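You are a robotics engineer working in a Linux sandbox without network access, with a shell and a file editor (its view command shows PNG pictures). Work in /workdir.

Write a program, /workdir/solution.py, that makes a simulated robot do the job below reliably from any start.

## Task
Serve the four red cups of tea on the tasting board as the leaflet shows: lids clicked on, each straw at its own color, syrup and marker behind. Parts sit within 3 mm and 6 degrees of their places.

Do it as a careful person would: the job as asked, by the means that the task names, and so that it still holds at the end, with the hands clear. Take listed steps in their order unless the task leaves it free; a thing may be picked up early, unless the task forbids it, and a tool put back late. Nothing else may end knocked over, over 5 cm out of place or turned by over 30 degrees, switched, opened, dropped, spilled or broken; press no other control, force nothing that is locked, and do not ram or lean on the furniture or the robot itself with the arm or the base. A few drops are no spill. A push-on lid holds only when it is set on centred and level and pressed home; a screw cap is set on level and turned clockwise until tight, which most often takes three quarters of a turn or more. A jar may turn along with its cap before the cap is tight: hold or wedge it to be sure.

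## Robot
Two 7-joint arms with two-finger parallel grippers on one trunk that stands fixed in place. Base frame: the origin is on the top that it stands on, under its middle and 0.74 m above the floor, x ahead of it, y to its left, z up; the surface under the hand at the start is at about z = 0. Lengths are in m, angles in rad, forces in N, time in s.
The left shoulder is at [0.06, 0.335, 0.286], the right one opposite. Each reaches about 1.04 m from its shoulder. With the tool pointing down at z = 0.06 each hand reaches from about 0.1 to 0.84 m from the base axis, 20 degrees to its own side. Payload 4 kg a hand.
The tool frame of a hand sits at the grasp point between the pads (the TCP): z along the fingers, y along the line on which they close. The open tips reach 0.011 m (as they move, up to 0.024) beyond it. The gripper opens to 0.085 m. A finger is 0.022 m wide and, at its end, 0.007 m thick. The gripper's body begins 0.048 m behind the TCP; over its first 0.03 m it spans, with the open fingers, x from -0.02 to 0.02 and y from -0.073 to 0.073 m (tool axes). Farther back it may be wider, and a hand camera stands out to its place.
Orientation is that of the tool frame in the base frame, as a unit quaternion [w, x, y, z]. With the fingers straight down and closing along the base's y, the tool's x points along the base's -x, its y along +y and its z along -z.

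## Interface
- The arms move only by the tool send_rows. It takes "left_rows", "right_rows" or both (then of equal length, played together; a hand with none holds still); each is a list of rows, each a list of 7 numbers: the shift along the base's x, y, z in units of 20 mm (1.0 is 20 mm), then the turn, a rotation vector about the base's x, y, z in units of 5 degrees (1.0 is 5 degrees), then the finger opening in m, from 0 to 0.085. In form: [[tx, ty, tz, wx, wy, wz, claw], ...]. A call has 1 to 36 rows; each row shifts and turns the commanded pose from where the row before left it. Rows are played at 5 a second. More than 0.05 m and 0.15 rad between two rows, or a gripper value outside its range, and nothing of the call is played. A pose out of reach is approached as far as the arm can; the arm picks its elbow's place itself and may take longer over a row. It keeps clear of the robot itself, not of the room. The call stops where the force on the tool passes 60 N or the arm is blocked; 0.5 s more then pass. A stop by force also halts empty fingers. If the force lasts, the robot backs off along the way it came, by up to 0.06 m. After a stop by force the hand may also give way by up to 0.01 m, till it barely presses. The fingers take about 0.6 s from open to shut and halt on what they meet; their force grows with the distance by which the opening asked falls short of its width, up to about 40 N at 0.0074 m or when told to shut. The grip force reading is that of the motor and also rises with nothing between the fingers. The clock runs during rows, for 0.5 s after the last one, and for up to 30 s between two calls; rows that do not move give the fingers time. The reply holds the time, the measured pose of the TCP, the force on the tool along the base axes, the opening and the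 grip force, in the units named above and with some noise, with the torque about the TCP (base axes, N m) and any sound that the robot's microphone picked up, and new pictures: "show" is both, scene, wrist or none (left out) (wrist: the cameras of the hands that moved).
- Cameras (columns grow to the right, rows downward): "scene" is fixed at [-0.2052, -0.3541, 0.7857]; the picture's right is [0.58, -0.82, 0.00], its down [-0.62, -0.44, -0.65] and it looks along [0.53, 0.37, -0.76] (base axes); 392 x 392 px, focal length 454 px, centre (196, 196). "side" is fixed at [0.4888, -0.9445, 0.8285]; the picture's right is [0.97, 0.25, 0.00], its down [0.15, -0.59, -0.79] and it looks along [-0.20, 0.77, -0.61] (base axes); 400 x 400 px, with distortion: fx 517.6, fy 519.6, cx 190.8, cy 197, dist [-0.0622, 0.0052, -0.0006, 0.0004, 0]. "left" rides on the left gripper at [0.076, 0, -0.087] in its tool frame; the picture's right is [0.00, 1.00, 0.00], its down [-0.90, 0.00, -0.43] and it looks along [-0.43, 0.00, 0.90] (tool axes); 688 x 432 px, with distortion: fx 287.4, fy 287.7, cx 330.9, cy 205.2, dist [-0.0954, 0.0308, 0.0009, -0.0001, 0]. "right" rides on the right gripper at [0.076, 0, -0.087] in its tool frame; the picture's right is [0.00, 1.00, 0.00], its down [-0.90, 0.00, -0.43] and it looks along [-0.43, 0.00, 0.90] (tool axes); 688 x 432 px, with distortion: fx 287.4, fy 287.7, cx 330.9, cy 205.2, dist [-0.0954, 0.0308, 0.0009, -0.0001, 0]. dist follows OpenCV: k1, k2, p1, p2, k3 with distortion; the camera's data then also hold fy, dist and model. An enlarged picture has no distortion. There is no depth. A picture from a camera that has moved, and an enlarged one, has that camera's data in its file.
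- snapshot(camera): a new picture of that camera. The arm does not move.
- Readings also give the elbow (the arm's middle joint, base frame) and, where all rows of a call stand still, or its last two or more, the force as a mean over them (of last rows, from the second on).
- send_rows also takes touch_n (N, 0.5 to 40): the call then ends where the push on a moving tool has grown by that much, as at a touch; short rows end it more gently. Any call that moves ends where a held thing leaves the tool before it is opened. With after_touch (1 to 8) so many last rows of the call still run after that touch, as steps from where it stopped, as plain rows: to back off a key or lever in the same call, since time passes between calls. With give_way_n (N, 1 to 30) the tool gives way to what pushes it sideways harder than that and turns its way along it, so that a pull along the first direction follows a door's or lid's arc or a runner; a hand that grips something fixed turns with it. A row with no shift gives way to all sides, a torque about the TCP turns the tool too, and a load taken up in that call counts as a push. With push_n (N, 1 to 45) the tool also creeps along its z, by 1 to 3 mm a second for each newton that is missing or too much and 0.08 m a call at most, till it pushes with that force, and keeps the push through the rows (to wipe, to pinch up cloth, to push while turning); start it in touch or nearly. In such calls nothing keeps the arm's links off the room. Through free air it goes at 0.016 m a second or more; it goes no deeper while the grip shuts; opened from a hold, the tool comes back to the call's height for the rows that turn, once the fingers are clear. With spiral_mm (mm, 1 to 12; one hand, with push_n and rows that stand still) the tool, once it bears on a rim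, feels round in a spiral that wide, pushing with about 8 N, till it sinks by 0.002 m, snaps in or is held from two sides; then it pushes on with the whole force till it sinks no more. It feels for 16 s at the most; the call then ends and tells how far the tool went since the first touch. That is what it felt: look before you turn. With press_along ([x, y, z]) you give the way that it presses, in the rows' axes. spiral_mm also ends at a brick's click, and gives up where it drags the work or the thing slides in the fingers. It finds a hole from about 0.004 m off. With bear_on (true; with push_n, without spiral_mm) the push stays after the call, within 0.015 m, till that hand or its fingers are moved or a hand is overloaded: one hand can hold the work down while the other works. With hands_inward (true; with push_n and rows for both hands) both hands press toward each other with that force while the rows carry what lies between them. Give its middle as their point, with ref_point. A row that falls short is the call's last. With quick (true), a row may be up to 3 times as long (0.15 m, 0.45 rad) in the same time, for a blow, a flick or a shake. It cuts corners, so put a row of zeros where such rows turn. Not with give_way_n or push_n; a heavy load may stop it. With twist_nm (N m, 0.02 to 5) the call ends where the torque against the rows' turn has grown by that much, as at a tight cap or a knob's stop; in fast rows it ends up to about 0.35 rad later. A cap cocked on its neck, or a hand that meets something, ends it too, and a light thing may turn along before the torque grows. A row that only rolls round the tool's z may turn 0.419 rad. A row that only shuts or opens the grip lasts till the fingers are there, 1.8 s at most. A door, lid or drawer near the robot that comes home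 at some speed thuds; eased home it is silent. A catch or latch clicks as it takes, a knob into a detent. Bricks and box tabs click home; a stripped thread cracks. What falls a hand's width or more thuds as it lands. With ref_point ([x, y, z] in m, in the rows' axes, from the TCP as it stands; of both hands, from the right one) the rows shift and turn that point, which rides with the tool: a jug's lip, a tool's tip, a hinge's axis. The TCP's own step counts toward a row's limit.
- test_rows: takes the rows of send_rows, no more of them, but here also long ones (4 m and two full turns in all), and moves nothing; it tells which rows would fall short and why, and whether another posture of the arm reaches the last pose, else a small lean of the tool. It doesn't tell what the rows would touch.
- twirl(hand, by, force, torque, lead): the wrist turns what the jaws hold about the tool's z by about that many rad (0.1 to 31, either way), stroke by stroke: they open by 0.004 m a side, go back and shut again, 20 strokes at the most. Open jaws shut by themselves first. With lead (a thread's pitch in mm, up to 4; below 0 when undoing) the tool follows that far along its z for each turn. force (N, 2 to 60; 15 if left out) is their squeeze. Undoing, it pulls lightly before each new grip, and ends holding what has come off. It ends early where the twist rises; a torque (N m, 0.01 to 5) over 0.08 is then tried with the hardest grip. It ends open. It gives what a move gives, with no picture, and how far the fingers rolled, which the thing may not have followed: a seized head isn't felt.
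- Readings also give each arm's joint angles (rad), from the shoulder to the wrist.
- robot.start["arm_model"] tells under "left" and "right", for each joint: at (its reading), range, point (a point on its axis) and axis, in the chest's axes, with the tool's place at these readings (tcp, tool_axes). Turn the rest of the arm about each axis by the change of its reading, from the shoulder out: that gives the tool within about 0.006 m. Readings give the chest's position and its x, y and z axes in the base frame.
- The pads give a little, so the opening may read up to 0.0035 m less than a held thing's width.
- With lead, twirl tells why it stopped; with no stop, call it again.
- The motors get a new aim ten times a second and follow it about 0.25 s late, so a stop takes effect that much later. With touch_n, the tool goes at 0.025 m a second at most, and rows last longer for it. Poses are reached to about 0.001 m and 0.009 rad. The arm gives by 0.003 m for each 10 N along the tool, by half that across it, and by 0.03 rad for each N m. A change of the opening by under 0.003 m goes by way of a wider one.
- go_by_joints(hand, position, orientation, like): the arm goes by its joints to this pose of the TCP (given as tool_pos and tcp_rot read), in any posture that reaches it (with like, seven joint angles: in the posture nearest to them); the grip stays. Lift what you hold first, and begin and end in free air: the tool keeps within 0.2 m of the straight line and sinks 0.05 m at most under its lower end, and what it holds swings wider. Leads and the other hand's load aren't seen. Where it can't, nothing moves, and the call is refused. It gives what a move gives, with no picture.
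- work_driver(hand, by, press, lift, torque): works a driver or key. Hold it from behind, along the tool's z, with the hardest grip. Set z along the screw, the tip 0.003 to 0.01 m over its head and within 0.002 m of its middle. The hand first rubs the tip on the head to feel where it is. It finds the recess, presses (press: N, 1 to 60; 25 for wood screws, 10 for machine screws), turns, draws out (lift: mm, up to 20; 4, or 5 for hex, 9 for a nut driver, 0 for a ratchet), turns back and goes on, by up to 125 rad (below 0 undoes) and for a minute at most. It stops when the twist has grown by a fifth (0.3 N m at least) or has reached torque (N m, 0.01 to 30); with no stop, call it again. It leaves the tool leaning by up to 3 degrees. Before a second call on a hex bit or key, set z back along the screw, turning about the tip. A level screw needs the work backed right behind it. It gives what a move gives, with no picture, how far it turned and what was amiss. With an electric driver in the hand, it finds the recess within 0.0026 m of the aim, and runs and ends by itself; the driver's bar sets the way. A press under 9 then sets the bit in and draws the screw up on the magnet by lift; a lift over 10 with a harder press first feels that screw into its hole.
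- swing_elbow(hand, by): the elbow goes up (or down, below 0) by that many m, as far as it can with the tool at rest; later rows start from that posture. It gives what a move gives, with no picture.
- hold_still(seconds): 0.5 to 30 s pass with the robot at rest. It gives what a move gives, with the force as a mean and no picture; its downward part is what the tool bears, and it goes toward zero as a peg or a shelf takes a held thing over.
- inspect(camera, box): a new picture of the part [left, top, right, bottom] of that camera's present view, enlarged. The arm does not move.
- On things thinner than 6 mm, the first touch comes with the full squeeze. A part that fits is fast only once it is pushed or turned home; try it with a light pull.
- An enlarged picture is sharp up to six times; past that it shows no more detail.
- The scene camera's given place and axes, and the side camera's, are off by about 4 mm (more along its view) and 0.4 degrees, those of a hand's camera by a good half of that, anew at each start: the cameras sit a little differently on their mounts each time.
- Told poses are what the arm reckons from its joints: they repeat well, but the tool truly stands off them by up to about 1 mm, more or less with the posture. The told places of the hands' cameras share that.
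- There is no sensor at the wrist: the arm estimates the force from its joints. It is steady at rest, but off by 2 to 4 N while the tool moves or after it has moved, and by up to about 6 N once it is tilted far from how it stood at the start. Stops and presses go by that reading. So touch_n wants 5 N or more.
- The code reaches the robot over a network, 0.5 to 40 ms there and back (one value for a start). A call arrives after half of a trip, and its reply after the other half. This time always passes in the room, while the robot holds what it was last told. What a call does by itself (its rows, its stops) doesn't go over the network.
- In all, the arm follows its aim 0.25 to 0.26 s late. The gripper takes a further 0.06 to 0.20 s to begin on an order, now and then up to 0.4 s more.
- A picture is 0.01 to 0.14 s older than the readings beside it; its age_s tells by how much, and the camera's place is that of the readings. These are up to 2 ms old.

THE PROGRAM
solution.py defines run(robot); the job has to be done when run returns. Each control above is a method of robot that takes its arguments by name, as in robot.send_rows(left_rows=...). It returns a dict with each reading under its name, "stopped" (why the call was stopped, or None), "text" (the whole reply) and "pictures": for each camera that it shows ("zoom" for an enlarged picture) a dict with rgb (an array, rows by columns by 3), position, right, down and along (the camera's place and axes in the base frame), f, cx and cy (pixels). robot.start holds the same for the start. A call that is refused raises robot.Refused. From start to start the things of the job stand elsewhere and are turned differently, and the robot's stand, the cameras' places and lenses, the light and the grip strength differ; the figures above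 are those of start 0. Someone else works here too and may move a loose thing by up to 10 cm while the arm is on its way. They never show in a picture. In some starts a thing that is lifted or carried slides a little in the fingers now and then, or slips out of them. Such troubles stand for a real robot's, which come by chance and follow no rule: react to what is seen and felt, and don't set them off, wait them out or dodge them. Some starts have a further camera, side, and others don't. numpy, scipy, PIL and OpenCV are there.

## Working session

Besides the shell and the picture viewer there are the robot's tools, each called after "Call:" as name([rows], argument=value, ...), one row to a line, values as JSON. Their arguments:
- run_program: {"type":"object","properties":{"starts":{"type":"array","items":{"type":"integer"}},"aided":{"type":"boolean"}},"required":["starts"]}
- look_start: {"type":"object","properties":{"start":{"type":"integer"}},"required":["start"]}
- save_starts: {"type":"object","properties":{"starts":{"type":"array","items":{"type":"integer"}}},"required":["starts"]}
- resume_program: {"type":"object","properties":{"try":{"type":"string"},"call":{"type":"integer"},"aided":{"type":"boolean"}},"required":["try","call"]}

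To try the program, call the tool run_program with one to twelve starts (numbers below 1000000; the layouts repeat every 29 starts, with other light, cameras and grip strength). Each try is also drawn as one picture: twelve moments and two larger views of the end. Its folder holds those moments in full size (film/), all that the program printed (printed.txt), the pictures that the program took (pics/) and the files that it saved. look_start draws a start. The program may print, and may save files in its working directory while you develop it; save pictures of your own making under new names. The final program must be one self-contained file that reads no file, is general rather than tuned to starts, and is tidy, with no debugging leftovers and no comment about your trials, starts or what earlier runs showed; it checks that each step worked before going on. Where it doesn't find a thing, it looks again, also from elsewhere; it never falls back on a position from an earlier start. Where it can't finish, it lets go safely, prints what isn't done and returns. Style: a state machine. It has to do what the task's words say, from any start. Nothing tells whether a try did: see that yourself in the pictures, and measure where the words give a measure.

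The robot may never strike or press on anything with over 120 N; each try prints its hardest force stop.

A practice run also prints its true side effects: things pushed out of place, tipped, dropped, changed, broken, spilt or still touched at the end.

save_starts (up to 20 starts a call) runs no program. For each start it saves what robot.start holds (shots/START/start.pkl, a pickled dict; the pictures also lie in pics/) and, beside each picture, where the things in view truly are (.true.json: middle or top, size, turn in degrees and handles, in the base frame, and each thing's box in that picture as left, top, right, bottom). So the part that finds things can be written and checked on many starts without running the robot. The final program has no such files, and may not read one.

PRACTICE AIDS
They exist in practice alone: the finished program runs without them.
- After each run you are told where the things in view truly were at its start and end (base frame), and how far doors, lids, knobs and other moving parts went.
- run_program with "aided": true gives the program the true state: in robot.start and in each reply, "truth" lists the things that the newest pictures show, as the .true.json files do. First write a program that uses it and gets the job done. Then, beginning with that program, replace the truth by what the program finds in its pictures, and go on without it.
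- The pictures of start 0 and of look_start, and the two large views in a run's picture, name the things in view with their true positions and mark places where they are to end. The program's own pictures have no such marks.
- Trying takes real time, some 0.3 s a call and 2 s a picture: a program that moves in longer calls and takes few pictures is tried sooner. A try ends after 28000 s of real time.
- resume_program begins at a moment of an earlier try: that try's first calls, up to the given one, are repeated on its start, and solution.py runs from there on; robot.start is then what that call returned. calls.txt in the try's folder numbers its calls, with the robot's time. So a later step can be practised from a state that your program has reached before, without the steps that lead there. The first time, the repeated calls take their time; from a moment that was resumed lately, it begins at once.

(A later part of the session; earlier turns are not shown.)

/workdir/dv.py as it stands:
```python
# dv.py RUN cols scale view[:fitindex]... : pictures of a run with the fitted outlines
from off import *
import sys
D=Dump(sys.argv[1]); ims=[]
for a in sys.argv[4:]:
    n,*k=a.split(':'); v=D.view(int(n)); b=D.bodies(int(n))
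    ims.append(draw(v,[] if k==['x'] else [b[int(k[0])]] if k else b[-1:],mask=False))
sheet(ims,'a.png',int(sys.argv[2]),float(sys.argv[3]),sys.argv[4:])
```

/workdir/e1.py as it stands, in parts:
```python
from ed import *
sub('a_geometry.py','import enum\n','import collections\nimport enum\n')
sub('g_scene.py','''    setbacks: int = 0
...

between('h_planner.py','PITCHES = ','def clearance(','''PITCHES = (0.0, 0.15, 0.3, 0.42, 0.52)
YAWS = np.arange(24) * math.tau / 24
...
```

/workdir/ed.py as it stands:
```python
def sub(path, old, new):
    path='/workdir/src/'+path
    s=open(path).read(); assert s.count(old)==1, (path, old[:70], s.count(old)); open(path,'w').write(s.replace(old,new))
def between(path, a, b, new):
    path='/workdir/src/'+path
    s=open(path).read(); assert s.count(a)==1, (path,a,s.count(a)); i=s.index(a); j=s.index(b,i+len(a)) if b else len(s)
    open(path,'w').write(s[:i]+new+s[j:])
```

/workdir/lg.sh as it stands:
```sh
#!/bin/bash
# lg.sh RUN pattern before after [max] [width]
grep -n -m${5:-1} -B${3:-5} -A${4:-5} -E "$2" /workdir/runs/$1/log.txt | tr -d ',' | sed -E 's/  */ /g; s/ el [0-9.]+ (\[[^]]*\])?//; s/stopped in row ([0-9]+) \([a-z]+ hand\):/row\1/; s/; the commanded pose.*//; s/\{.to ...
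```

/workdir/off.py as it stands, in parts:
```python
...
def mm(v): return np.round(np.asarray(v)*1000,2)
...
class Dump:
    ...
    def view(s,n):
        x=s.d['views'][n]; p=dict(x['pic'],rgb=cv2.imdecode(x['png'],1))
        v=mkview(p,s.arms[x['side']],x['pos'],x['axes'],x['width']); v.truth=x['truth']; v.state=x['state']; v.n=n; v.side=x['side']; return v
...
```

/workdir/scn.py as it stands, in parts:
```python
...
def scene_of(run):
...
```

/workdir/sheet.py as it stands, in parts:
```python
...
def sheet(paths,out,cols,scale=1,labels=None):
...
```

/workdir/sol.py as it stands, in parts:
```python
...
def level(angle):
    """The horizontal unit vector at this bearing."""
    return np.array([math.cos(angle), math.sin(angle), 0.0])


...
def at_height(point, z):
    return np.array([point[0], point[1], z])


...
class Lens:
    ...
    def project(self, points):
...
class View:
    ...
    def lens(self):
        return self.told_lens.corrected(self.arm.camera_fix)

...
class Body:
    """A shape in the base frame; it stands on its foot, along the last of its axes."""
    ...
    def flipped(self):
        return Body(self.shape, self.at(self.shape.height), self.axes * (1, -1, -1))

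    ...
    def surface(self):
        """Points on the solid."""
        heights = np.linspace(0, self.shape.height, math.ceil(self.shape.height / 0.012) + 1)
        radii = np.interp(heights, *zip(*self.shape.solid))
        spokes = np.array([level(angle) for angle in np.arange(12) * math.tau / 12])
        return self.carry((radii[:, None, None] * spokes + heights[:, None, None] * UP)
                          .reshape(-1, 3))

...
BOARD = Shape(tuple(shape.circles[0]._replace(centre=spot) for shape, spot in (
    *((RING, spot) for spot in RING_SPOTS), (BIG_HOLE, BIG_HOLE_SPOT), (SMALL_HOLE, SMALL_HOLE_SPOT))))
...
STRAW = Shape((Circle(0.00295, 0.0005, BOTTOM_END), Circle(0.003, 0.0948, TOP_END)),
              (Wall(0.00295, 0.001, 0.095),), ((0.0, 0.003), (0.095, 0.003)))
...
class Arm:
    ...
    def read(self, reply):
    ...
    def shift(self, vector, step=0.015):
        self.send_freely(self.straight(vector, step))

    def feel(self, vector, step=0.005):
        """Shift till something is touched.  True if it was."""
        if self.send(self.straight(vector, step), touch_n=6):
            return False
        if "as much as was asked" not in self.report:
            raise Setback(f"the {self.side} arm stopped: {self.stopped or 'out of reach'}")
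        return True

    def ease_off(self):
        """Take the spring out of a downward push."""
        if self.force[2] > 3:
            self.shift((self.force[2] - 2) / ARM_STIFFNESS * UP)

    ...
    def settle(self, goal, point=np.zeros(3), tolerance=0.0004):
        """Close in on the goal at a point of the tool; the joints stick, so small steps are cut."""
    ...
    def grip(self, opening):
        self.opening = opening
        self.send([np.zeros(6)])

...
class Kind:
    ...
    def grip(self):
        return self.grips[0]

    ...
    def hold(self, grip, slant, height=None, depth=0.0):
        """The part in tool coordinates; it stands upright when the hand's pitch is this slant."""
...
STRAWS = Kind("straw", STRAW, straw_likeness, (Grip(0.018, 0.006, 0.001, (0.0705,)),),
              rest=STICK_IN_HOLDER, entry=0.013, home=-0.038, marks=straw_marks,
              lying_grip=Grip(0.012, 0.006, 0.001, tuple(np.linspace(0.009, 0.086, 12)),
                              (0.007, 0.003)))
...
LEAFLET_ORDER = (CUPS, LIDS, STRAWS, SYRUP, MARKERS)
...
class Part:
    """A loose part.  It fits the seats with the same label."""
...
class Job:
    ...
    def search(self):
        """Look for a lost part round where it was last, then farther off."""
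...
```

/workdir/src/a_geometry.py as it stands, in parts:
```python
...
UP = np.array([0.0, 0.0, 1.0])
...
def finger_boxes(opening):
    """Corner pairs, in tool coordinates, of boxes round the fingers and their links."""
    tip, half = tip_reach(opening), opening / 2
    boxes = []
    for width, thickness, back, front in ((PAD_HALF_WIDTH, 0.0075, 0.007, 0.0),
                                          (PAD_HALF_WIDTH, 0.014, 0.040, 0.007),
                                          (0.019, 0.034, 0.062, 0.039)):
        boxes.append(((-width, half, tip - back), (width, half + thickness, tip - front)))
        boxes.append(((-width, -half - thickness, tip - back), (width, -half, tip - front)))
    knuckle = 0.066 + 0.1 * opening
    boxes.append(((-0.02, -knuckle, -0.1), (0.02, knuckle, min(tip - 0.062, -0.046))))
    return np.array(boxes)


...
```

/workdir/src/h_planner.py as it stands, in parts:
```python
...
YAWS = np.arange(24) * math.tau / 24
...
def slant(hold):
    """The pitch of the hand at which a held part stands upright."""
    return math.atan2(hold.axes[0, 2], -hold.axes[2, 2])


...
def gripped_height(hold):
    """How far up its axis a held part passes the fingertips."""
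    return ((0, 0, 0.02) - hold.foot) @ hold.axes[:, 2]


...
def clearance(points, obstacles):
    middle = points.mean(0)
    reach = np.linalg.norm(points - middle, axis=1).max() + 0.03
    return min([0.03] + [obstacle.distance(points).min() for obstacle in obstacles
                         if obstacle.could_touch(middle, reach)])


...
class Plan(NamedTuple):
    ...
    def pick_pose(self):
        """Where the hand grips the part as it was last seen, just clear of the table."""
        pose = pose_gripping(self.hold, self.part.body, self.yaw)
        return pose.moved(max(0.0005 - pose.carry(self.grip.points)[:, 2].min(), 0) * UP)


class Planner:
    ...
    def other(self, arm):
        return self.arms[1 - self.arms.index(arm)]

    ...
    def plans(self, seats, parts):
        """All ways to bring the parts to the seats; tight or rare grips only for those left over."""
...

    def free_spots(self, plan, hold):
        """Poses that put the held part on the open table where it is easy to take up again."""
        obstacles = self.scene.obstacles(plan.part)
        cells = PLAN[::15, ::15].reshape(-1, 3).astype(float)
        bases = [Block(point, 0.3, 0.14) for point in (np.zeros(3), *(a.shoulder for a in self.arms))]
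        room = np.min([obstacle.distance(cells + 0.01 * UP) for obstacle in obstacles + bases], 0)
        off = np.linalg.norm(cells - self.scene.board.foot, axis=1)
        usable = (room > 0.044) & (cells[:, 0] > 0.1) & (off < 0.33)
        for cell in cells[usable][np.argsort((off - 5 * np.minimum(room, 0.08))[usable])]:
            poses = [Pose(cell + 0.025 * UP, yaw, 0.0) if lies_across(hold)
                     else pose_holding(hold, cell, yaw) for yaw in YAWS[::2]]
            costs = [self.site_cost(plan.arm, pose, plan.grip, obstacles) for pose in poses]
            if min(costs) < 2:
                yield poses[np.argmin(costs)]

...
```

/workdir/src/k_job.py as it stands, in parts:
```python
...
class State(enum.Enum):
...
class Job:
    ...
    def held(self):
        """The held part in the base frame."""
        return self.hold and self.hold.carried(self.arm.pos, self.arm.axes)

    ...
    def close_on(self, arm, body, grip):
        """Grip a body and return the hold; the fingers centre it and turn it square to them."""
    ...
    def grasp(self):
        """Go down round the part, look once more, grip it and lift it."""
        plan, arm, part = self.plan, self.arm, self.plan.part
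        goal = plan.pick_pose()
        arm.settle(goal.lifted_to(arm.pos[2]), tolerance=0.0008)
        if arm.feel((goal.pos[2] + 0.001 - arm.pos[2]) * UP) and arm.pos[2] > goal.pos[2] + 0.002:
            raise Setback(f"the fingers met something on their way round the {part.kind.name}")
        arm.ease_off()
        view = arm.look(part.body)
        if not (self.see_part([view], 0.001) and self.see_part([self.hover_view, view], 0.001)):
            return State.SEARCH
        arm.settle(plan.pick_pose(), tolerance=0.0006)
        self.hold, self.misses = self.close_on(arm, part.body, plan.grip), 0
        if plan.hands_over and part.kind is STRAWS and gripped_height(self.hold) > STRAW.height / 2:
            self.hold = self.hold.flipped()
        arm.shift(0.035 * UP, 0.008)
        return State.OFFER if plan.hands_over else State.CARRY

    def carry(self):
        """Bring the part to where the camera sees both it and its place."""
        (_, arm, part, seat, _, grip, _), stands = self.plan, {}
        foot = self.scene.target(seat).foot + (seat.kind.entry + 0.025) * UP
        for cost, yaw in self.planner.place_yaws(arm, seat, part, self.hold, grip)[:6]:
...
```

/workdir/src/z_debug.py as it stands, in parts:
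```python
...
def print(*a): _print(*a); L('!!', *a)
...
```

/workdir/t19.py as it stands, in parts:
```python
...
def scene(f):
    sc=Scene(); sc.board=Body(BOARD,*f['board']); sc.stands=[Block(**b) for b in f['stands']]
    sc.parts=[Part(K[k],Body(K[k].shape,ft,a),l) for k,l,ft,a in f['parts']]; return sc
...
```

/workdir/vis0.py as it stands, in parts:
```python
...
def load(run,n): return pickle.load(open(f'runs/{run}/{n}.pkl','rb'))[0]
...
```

View /workdir/a.png

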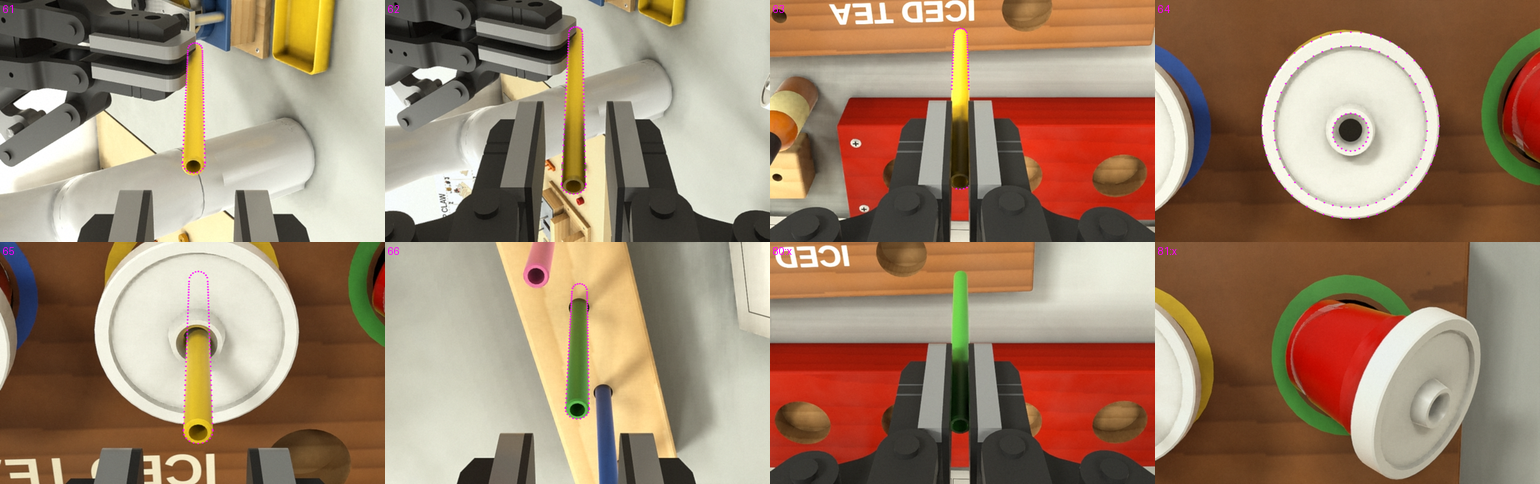

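```bash
cd /workdir && ./lg.sh 034_start10 " 398.8 APPROACH" 0 16 1 170; python3 dv.py 034_start10 3 0.7 55 56 57 59 60 72:x
```

```text
332: 398.8 APPROACH the yellow straw left cost 9.7 yaw -0.45 slant -1.12 h 0.084 [174.0 39.1 34.5] lean 1.57
333- 406.0 #286 l 33r [256.4 -1.4 104.8] F [1.3 2.1 1.0] w 0.0125 0.1 
334- 406.0 fit straw [59] 0.85 [173.4 40.8 34.9] d [-0.6 1.7 0.4] lean [51.5 -25.1] 
335- 406.0 colour yellow {'blue': 0.0 'pink': 0.0 'green': 0.0 'yellow': 1.0}
336- 406.0 GRASP
337- 407.1 #288 l 2r [257.7 -0.4 105.1] F [-0.1 1.8 0.7] w 0.0125 0.0
338- 408.0 #289 l 2r [255.9 -0.3 104.6] F [1.1 0.8 1.1] w 0.0125 0.1
339- 410.5 #290 l 10r [255.8 -0.1 59.7] F [1.2 -0.4 2.3] w 0.0125 0.1 T 
340- 410.5 fit straw [60] 0.69 [173.4 40.3 35.3] d [-0.0 -0.4 0.4] lean [51.5 -25.0] 
341- 410.5 fit straw [60 59] 0.75 [173.2 40.7 35.8] d [-0.1 0.3 0.5] lean [51.5 -25.1] 
342- 411.8 #292 l 1r [255.9 -0.1 59.8] F [0.9 -0.3 1.6] w 0.0056 37.1
343- 413.6 #293 l 6r [256.1 0.2 94.7] F [2.0 -0.5 -0.7] w 0.0056 37.2
344- 413.6 OFFER
345- 421.0 #295 l 34r [360.5 0.1 389.4] F [0.2 -0.4 -1.4] w 0.0056 37.1 
346- 425.4 #296 go_by_joints [360.2 0.4 389.9] el [0.1029 0.3628 0.703] [-0.52 0.14 -0.81 1.98 -1.06 1.04 1.86] 
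347- 425.4 TAKE
348- 426.9 #297 r 1r [228.5 -602.9 359.4] F [0.6 -0.1 -1.5] w 0.0182 0.1
```

View /workdir/a.png

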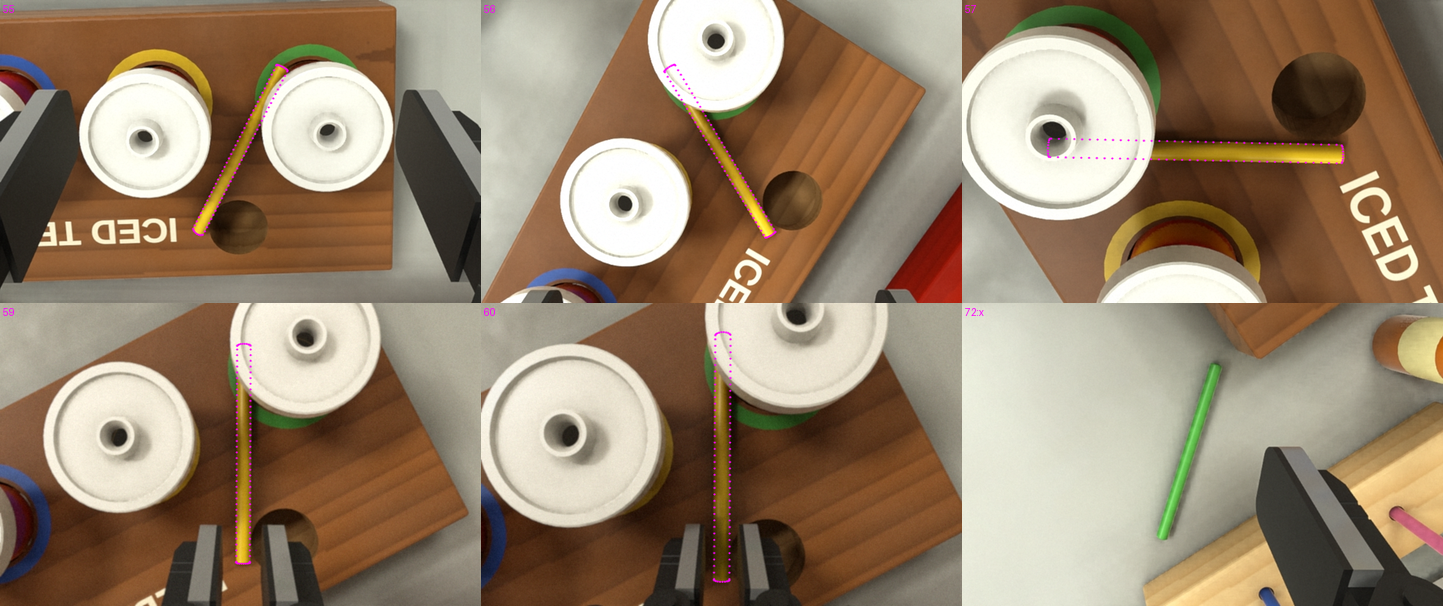

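```bash
cd /workdir && python3 dv.py 034_start11 4 0.56 55 56 82 83 102 103 104 105; cp a.png b.png; python3 dv.py 034_start6 4 0.56 82 83 84 85; python3 -c "
import cv2,numpy as np
a,b=cv2.imread('a.png'),cv2.imread('b.png'); cv2.imwrite('a.png',np.vstack([b,a]))"; python3 - <<'E'
import json,glob
for t in json.load(open(glob.glob('/workdir/shots/11/pics/*scene*.true.json')[0])) if False else []: pass
import pickle
print(glob.glob('/workdir/shots/11/*'),glob.glob('/workdir/shots/11/pics/*'))
E
```

```text
['/workdir/shots/11/start.pkl', '/workdir/shots/11/pics'] ['/workdir/shots/11/pics/000_scene.png', '/workdir/shots/11/pics/000_left.json', '/workdir/shots/11/pics/000_left.png', '/workdir/shots/11/pics/000_side.true.json', '/workdir/shots/11/pics/000_scene.json', '/workdir/shots/11/pics/000_scene.true.json', '/workdir/shots/11/pics/000_right.true.json', '/workdir/shots/11/pics/000_right.png', '/workdir/shots/11/pics/000_left.true.json', '/workdir/shots/11/pics/000_side.json', '/workdir/shots/11/pics/000_right.json', '/workdir/shots/11/pics/000_side.png']
```

View /workdir/a.png

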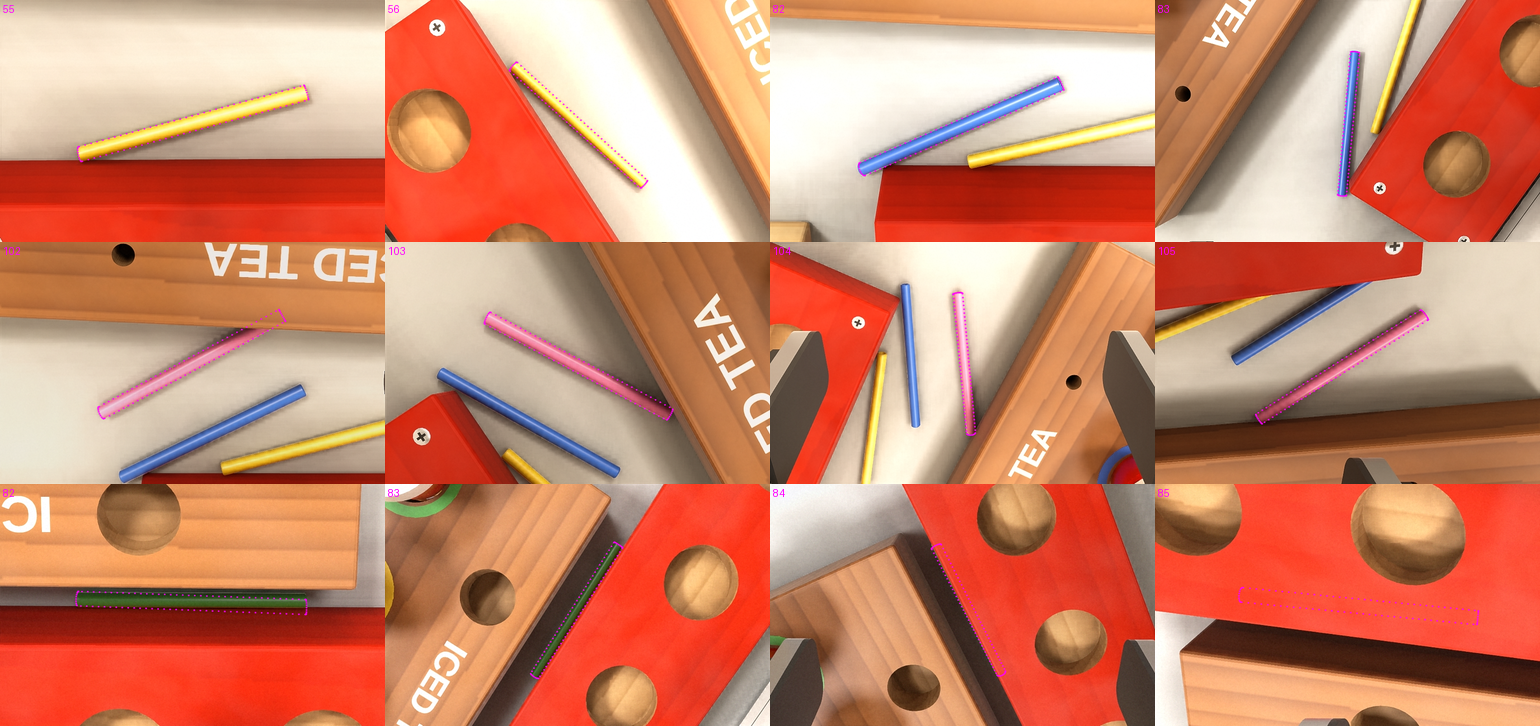

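```bash
cd /workdir && ./lg.sh 034_start6 " 404.5 APPROACH" 0 12 1 150; ./lg.sh 034_start6 " 457.6 APPROACH" 0 12 1 150;  ./lg.sh 034_start11 " 728.8 APPROACH" 0 16 1 150; python3 dv.py 034_start6 2 1 59 60 69 70
```

```text
338: 404.5 APPROACH the yellow straw left cost 12.5 yaw 1.91 slant -1.56 h 0.023 [304.2 -219.3 1.7] lean 1.56
339- 413.2 #292 l 11r [296.4 -198.0 74.3] F [-0.6 -1.7 -1.2] w 0.0124 0.1 
340- 413.2 fit straw [59] 0.8 [304.1 -219.5 2.5] d [-0.2 -0.2 0.8] lean [-18.8 54.1] 
341- 413.2 colour yellow {'blue': 0.0 'pink': 0.0 'green': 0.0 'yellow': 0.72}
342- 413.2 GRASP
343- 414.2 #294 l 2r [296.4 -197.9 74.3] F [-0.6 -1.0 -0.2] w 0.0124 0.1
344- 416.9 #295 l 11r [296.6 -197.5 26.5] F [-1.5 -2.3 -0.2] w 0.0124 0.0 T 
345- 416.9 fit straw [60] 0.73 [304.2 -219.9 3.4] d [0.2 -0.3 0.9] lean [-18.7 54.1] 
346- 416.9 fit straw [60 59] 0.76 [304.3 -220.2 4.4] d [0.1 -0.4 1.0] lean [-18.7 54.1] 
347- 417.9 #297 l 2r [297.3 -198.4 25.8] F [-1.2 -1.3 -0.2] w 0.0124 0.1
348- 418.8 #298 l 2r [295.9 -198.1 25.7] F [-1.4 -2.5 -0.3] w 0.0124 0.0
349- 419.8 #299 l 2r [295.9 -198.1 25.7] F [-1.3 -2.6 1.0] w 0.0124 0.1
350- 420.7 #300 l 2r [297.4 -198.0 25.3] F [-1.6 -1.9 1.0] w 0.0124 0.1
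370: 457.6 APPROACH the yellow straw left cost 18.5 yaw 1.91 slant -1.56 h 0.03 [308.3 -218.6 1.6] lean 1.56
371- 468.7 #330 l 11r [298.1 -190.4 75.1] F [-0.7 -0.6 0.0] w 0.0083 0.1 
372- 468.7 fit straw [69] 0.81 [308.2 -218.7 2.3] d [-0.0 -0.1 0.7] lean [-18.9 54.1] 
373- 468.7 colour yellow {'blue': 0.0 'pink': 0.0 'green': 0.0 'yellow': 0.79}
374- 468.7 GRASP
375- 469.7 #332 l 2r [298.0 -190.3 75.1] F [0.3 -1.2 -1.3] w 0.0083 0.0
376- 472.4 #333 l 11r [298.3 -190.2 26.0] F [-0.9 -0.4 2.5] w 0.0083 0.0 T 
377- 472.4 fit straw [70] 0.75 [308.4 -219.0 3.4] d [0.2 -0.3 1.1] lean [-18.9 54.1] 
378- 472.4 fit straw [70 69] 0.78 [308.4 -219.2 4.3] d [0.0 -0.3 0.9] lean [-18.9 54.1] 
379- 473.5 #335 l 2r [298.3 -190.1 26.3] F [-3.2 -0.6 2.1] w 0.0083 0.0
380- 474.4 #336 l 1r [298.4 -190.0 25.4] F [-2.5 0.2 0.1] w 0.0056 39.9
381- 476.1 #337 l 6r [298.5 -190.4 60.9] F [-3.5 -1.3 -0.5] w 0.0056 40.1
382- 476.1 OFFER
514: 728.8 APPROACH the pink straw left cost 7.8 yaw 0.83 slant -1.56 h 0.016 [355.9 -294.9 2.0] lean 1.56
515- 735.7 #473 l 31r [416.4 294.5 213.4] F [-0.9 0.7 -0.6] w 0.0119 0.1 
516- 742.5 #474 l 31r [366.1 -283.1 56.0] F [-1.0 0.0 -1.4] w 0.0119 0.0 
517- 742.5 fit straw [96] 0.9 [358.1 -294.4 3.0] d [2.2 0.5 1.0] lean [38.3 42.6] 
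518- 742.5 colour pink {'blue': 0.0 'pink': 1.0 'green': 0.0 'yellow': 0.0}
519- 742.5 GRASP
520- 743.5 #476 l 2r [369.9 -282.1 56.6] F [-1.0 0.2 -0.1] w 0.0119 0.0
521- 744.4 #477 l 2r [368.9 -282.7 56.5] F [-1.3 -0.5 -0.3] w 0.0119 0.0
522- 746.5 #478 l 8r [369.4 -282.4 25.8] F [-0.4 1.0 0.5] w 0.0119 0.0T 
523- 746.5 fit straw [97] 0.86 [357.7 -294.3 3.2] d [-0.4 0.1 0.3] lean [38.4 42.6] 
524- 746.5 fit straw [97 96] 0.82 [357.5 -294.9 4.7] d [-0.2 -0.6 1.5] lean [38.3 42.6] 
525- 747.6 #480 l 2r [368.4 -282.4 26.3] F [-1.2 1.2 -0.2] w 0.0119 0.2
526- 748.5 #481 l 1r [368.5 -282.4 26.4] F [-2.3 0.3 0.4] w 0.0053 18.3
527- 750.2 #482 l 6r [368.7 -283.3 61.5] F [-1.9 0.0 -0.2] w 0.0053 18.3
528- 750.2 OFFER
529- 756.6 #484 l 29r [377.3 -140.9 270.1] F [-0.7 0.2 -1.3] w 0.0 17.2 heard: thud
530- 757.3 #485 l 28r [377.3 -141.0 269.7] F [-1.2 1.2 0.8] w 0.0 17.4 row1 the held thing left the tool
```

View /workdir/a.png

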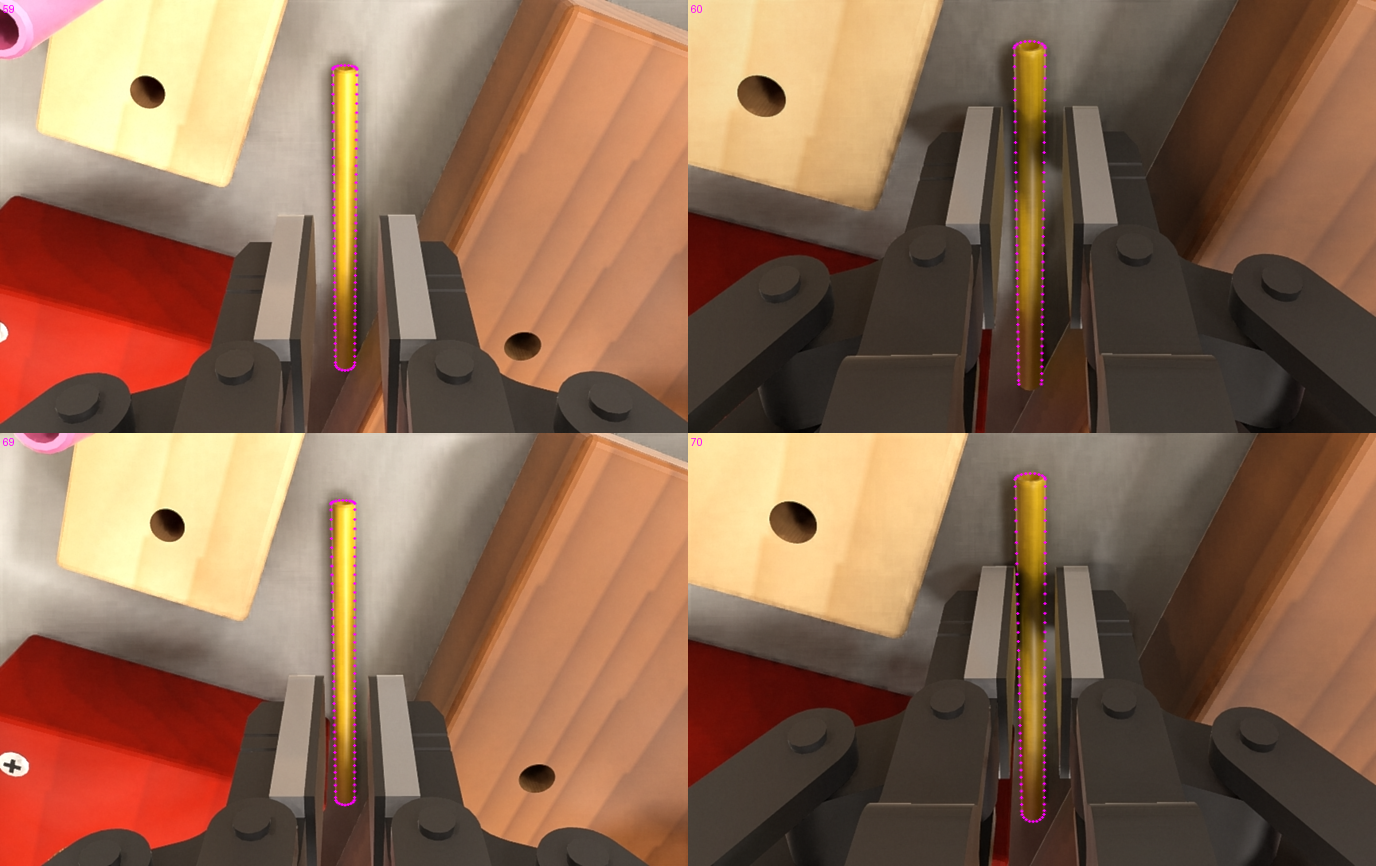

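```bash
cd /workdir && cat > t21.py <<'E'
from t19 import *
D=Dump('034_start11'); f=D.d['finds'][-1]; sc=scene(f); ims=[]
for n in (98,99,100,101):
    v=D.view(n); im=v.rgb.astype(np.uint8).copy(); im=cv2.resize(im,None,fx=2,fy=2,interpolation=cv2.INTER_CUBIC)
    for b in sc.stands+[sc.board_block]:
        X,Y=level(b.yaw),level(b.yaw+math.pi/2); c=at_height(b.centre,b.top); h=b.half_size
        cs=[c+sx*h[0]*X+sy*h[1]*Y for sx,sy in ((1,1),(1,-1),(-1,-1),(-1,1),(1,1))]
        P=np.concatenate([np.linspace(a,b_,20) for a,b_ in zip(cs,cs[1:])])
        cv2.polylines(im,[np.round((v.lens.project(P)+0.5)*2-0.5).astype(np.int32)],True,(0,255,255),1,cv2.LINE_AA)
    ims.append(im[:700,250:1150])
sheet(ims,'a.png',2,0.8,list('abcd'))
E
python3 t21.py
```

```text
(no output)
```

View /workdir/a.png

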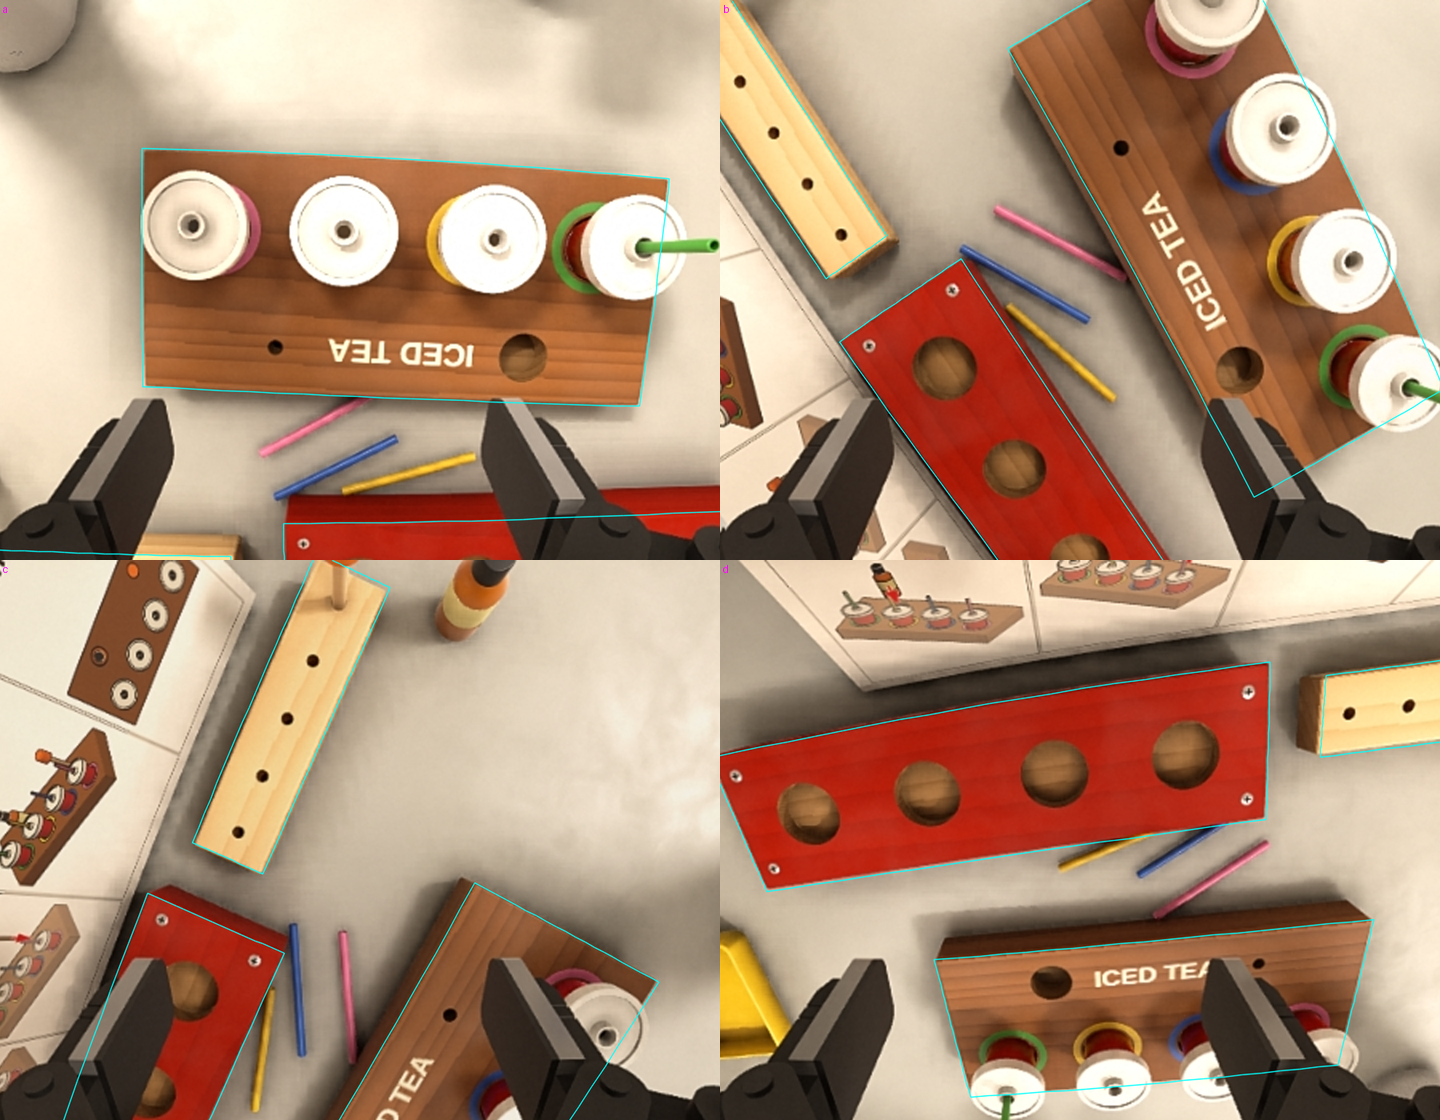

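```bash
cd /workdir && cat t16.py; cat > e2.py <<'E'
from ed import *
sub('a_geometry.py','''                                          (0.019, 0.034, 0.062, 0.039)):''','''                                          (0.019, 0.014, 0.062, 0.039),
                                          (0.017, 0.034, 0.062, 0.043)):''')
sub('h_planner.py','''    def free_spots(self, plan, hold):''','''    def way_out(self, part, held):
        """The least level shift that takes a held part from under the rims of the others."""
        rims = [other.block for other in self.scene.parts if other is not part and not other.fallen]
        shifts = (distance * level(yaw) for distance in np.arange(0, 0.03, 0.003) for yaw in YAWS)
        points = held.surface()
        return next((shift for shift in shifts if clearance(points + shift, rims) > 0.002), 0 * UP)

    def free_spots(self, plan, hold):''')
between('k_job.py','''        arm.settle(plan.pick_pose(), tolerance=0.0006)
''','''        return State.OFFER if plan.hands_over else State.CARRY

    def carry''','''        arm.settle(plan.pick_pose(), tolerance=0.0006)
        if plan.hands_over and plan.grip.width < 0.01:
            arm.feel(-0.003 * UP, 0.001)
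            arm.ease_off()
        self.hold, self.misses = self.close_on(arm, part.body, plan.grip), 0
        if plan.hands_over and part.kind is STRAWS and gripped_height(self.hold) > STRAW.height / 2:
            self.hold = self.hold.flipped()
        if part.astray and (aside := self.planner.way_out(part, self.held)).any():
            arm.feel(aside + 0.002 * UP, 0.003)
        arm.shift(0.035 * UP, 0.008)
''')
E
python3 e2.py && ./build.sh && cat > t22.py <<'E'
from scn import *
import glob
for run in ['033_start6','033_start7','033_start8','033_start9','034_start6','034_start11']:
    D=Dump(run); sc,pl=scene_of(run); K={k.name:k for k in LEAFLET_ORDER}; seen=set()
    for c in D.d['noplan']:
        sc.board=Body(BOARD,*c['board']); sc.parts=[Part(K[k],Body(K[k].shape,f,a),l) for k,l,f,a in c['parts']]
        for s,i in zip(sc.seats,c['seated']): s.part=None if i is None else sc.parts[i]
        p=sc.parts[c['part']]; key=tuple(mm(p.body.middle).round())
        if key in seen: continue
        seen.add(key)
        sc.parts=[q for q in sc.parts if q is p or not q.fallen]
        ps=pl.plans([s for s in sc.seats if s.kind is p.kind and not s.part],[p])
        b=min(ps,key=lambda x:x.cost,default=None)
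        print(run,key,b and (round(b.cost,1),b.arm.side,round(slant(b.hold),2),round(gripped_height(b.hold),3),b.grip.opening))
E
python3 t22.py | sed 's/np.float64//g'
```

```text
from scn import *
from multiprocessing import Pool
R=[r for r in pickle.load(open('t15.pkl','rb')) if not (r[1] or r[3])]
def one(r):
    sc,pl=scene_of(r[4]); fill(sc,CUPS); part=sc.free_parts(LIDS)[0]; part.body=b=Body(LID,r[5],r[6])
    def best(g,ps): return min(pl.pick_yaws(a,part,LIDS.hold(g,p),g)[0][0] for a in pl.arms for p in ps)
    tight=best(Grip(0.059,0.054,0.047,(0.002,)),PITCHES+BACKWARD_PITCHES+(-0.2,0.75,-0.75))
    high=best(Grip(0.059,0.054,0.047,(0.005,)),PITCHES+BACKWARD_PITCHES+(-0.2,0.75,-0.75))
    boss=best(LIDS.grips[1],(0,0.15,-0.15,0.3,-0.3,0.5,-0.5))
    loc=b.relative_to(sc.board.foot,sc.board.axes)
    return r[0],r[4][-2:],int(tight<1e9),int(high<1e9),int(r[2]),int(boss<1e9),np.round(b.middle*1000).astype(int).tolist(),np.round(loc.middle[:2]*1000).astype(int).tolist(),round(math.degrees(b.lean)),round(math.degrees(bearing(loc.axes[:,2])))
if __name__=='__main__':
    with Pool(2) as p: X=sorted(p.map(one,R))
    for x in X: print(*x)
033_start6 ((304.0), (-166.0), (19.0)) None
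033_start6 ((294.0), (-198.0), (3.0)) ((9.9), 'left', -1.57, (0.044), 0.012)
033_start7 ((309.0), (-55.0), (29.0)) None
034_start6 ((288.0), (-6.0), (5.0)) None
034_start11 ((375.0), (-71.0), (3.0)) ((11.2), 'right', -1.56, (0.009), 0.012)
034_start11 ((369.0), (-122.0), (2.0)) ((9.3), 'right', 1.32, (0.084), 0.012)
034_start11 ((337.0), (-131.0), (3.0)) ((7.7), 'left', -1.57, (0.037), 0.012)
```

```bash
cd /workdir && ./lg.sh 034_start6 " 655.4 !!" 9 8 1 260; ./lg.sh 033_start7 " 19.4 !!" 7 5 1 330; grep -c "out of reach" runs/0[23]*/log.txt | grep -v ":0"
```

```text
456- 621.5 sight 0.05 straw [82 83 84 85] 0.57 [288.0 -5.7 4.9] lean 85 
457- 621.5 CHOOSE
458- 621.5 NOPLAN straw [288.0 -5.7 4.9] lean 85
459- 635.1 #413 r 21r [233.7 -603.2 359.0] F [-0.9 1.7 0.6] w 0.0848 0.0 
460- 639.5 #414 go_by_joints [233.7 -604.3 359.9] el [0.0639 -0.3389 0.7069] [0.22 -0.01 1.24 1.69 0.01 1.44 2.37] 
461- 644.6 #415 go_by_joints [235.3 603.9 360.5] el [0.06 0.3441 0.7071] [0.57 -0.04 1.58 1.69 0.03 1.45 2.35] 
462- 644.6 APPROACH the pink straw left cost 0.8 yaw 0.0 slant 0.0 h 0.075 [344.8 -243.4 5.1] lean 0.0
463- 650.9 #417 l 28r [433.1 305.6 253.4] F [-1.7 0.5 0.6] w 0.018 0.2 
464- 655.4 #418 l 28r [356.1 35.6 182.0] F [-2.6 0.0 -0.6] w 0.018 0.1 
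465: 655.4 !! approach: the left arm stopped: out of reach
466- 655.4 RECOVER
467- 656.1 #419 l 1r [356.2 35.9 182.2] F [-2.9 -0.2 -0.3] w 0.018 0.1
468- 656.1 SEARCH
469- 657.3 #420 l 3r [355.9 35.6 202.6] F [-3.9 -0.7 -2.7] w 0.018 0.0
470- 663.2 #422 l 27r [235.7 603.9 359.5] F [-1.0 -3.2 -2.1] w 0.018 0.1 
471- 669.4 #423 go_by_joints [235.2 604.4 360.1] el [0.0639 0.343 0.7058] [-0.89 0.03 0.13 1.66 -0.0 1.45 2.36] 
472- 673.0 #425 r 15r [269.9 -197.4 194.7] F [-0.7 1.1 -0.7] w 0.0848 0.0 
473- 675.3 #428 r 8r [370.6 -283.1 195.0] F [-2.0 1.1 -0.6] w 0.0848 0.2
2- 4.6 #2 l 20r [233.2 604.8 359.7] F [0.0 -1.1 0.2] w 0.0851 0.1 
3- 6.6 #4 r 7r [326.7 -149.6 344.6] F [0.5 0.7 0.8] w 0.0851 0.0
4- 8.5 #7 r 5r [364.1 -224.7 334.1] F [0.9 1.7 1.0] w 0.0851 0.0
5- 10.8 #10 r 8r [346.8 -59.7 204.7] F [1.4 1.1 1.1] w 0.0851 0.1
6- 14.9 #13 r 17r [239.5 -47.3 223.1] F [1.7 0.6 0.4] w 0.0851 0.1 
7- 14.9 test: right hand would fall short: row 2 3 4 5 (row 2: joint 1 at its end (1 is at the shoulder); short by 0.007 m and 0.244 rad; another posture of the arm reaches the last pose)
8- 19.4 #31 r 17r [246.5 -38.5 234.1] F [0.9 2.1 0.8] w 0.0851 0.1 
9: 19.4 !! survey: the right arm stopped: out of reach
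10- 19.4 RECOVER
11- 19.4 SURVEY
12- 24.4 #33 r 22r [238.0 -597.2 359.6] F [2.4 1.4 1.1] w 0.0851 0.0 
13- 30.7 #34 go_by_joints [236.8 -596.9 360.1] el [0.0602 -0.339 0.707] [-0.91 0.02 0.07 1.67 0.0 1.45 2.33] 
14- 34.1 #36 r 14r [365.2 -223.5 334.6] F [0.1 -0.5 0.2] w 0.0851 0.0 
runs/033_start7/log.txt:1
runs/034_start6/log.txt:1
```

```bash
cd /workdir && python3 - <<'E'
import glob,re
for p in sorted(glob.glob('runs/0[23]*/log.txt')):
    if int(p[5:8])<27: continue
    L=open(p).read().split('\n'); out=[]
    for i,l in enumerate(L):
        m=re.search(r'go_by_joints +\[([^\]]*)\] el \[[^\]]*\] \[([^\]]*)\]',l)
        if m:
            pos=eval(m[1]); j=eval(m[2])
            if abs(pos[1])>550: out.append(round(j[2],1))
    print(p[5:-8],out)
E
grep -n "go_by_joints" runs/034_start6/calls.txt | sed -n '8,12p' | cut -c1-420; sed -n 408,416p runs/034_start6/calls.txt | cut -c1-200
```

```text
027_start22 [0.0]
027_start5 [0.0, -0.2, -0.2, -0.3]
028_start20 [-0.0, 0.2, -0.2, -0.3, 0.0]
028_start23 [0.1, 0.0, 1.2, 1.2, 1.0, 1.0, 0.0, 1.0]
028_start28 [-0.3, -0.0, 0.2, 0.1, 1.6, 1.6, 1.5, 1.6, 1.5, 1.6, 1.5, 1.6, 1.6, 1.0, 1.6, 1.3, 0.1, 1.3, 1.2, 0.3, 1.4, 1.4, 1.4, 1.3, 1.4, 0.1, 1.4, 1.2, 1.3]
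029_start49 [0.1, -0.2, 0.2]
029_start50 [-0.2, 1.3, 1.1, 1.1, 1.4, 1.1, 0.8]
029_start52 [-0.4, 1.3]
029_start53 []
029_start54 [-0.2]
029_start55 [0.1, 1.2, 0.8]
029_start56 [-0.0]
029_start57 [-0.3]
030_start0 [-0.3, -0.2, 0.2, -0.2, 0.1, -0.2, 0.2, -0.1, 0.2, -0.1, 0.2, -0.1, 0.2, 0.4, 0.2, 0.3, 0.2, -0.1, 0.1, -0.0, -0.2, 0.2, -0.1, 0.0, -0.2, 0.3, -0.1, 0.1, -0.1, 0.1, -0.1, 0.1, -0.1, 0.2, 0.0, 0.1, -0.1, -0.0, -0.1]
031_start0 [-0.3, 0.1, -0.1, -0.2, 0.2, -0.2, 0.1, -0.2, 0.2, -0.1, 0.1, -0.0, -0.2, 0.1, -0.2, 0.0, -0.3, -0.0, -0.2]
032_start1 [1.4, 1.4, 1.4, 1.4, 1.4, -0.0, 1.4, 1.4, 1.4, 1.3, 1.4, 1.5, 1.4, 1.4, 1.4, 1.5, 1.4, 1.4, 1.4, 1.4, 1.4, 1.4, 0.3, 1.4, 1.4, 1.4, 1.4, 1.4, 1.4, 1.4, 1.5, 1.5, 1.4, 1.5, 1.4, 1.4, 1.4, 1.4, 1.4, 1.4, 1.5, 1.4, 1.4, 1.3, 1.4, 1.4, 1.4, 1.5, 1.4, 1.4, 1.4, 1.4, 1.4, 1.4, 1.4, 1.4, 1.4, 1.4, 1.4, 1.4, 1.4, 1.4, 1.4, 1.4, 1.4, 1.5, 1.5, 1.4, 1.4, 1.5, 1.4, 1.4, 1.4, 1.5, 1.4, 1.4, 1.5, 1.4, 1.4, 1.4, 1.4, 1.4, 1.4, 1.4]
032_start2 [0.2, -0.0, -0.1, 0.0, 0.1, -0.1, 0.1, -0.1, 0.2]
032_start3 [-0.2, 1.3, 1.2, 1.3, 1.2, 1.2, 0.1, 1.2, -0.0, 0.1]
033_start6 [0.2, 0.0, 0.2, 0.2, -0.1, 0.2, 0.0, 0.1]
033_start7 [0.1, 0.9, 0.9, 1.0, 0.1, 1.1, 1.1, 1.1, -0.3, 0.9, 0.9, 0.9, 0.2, 1.0, 0.3, 0.1]
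033_start8 [-0.1, -0.0, 1.5, 1.4, 1.4, 1.4, 1.4, 0.2, 0.1, 0.3, 0.0, 0.0]
033_start9 [-0.1, 0.2, 0.2, -0.1, -0.1, 0.0, -0.0, 0.2, -0.1]
034_start10 [-0.2, 0.2, -0.1, 0.3, -0.0, 1.3, 1.4, 1.2, 1.2, 1.2, 1.2, 1.2, 1.2, 1.2, 1.2, 0.2, -0.0, 0.0, 0.0, 0.1]
034_start11 [0.2, -0.0, 0.2, 0.1, 0.2, 0.1]
034_start6 [0.1, 1.6, 1.6, 1.7, 1.6, 1.2, 1.6, 0.1, 0.0, 0.2, 0.2, -0.1, 0.1]
399:399 605.0 s go_by_joints
414:414 639.5 s go_by_joints
415:415 644.6 s go_by_joints
423:423 669.4 s go_by_joints
438:438 697.7 s go_by_joints
408 618.5 s inspect
409 618.6 s test_rows
410 621.5 s send_rows
411 621.5 s inspect
412 630.4 s test_rows
413 635.1 s send_rows
414 639.5 s go_by_joints
415 644.6 s go_by_joints
416 644.8 s test_rows
```

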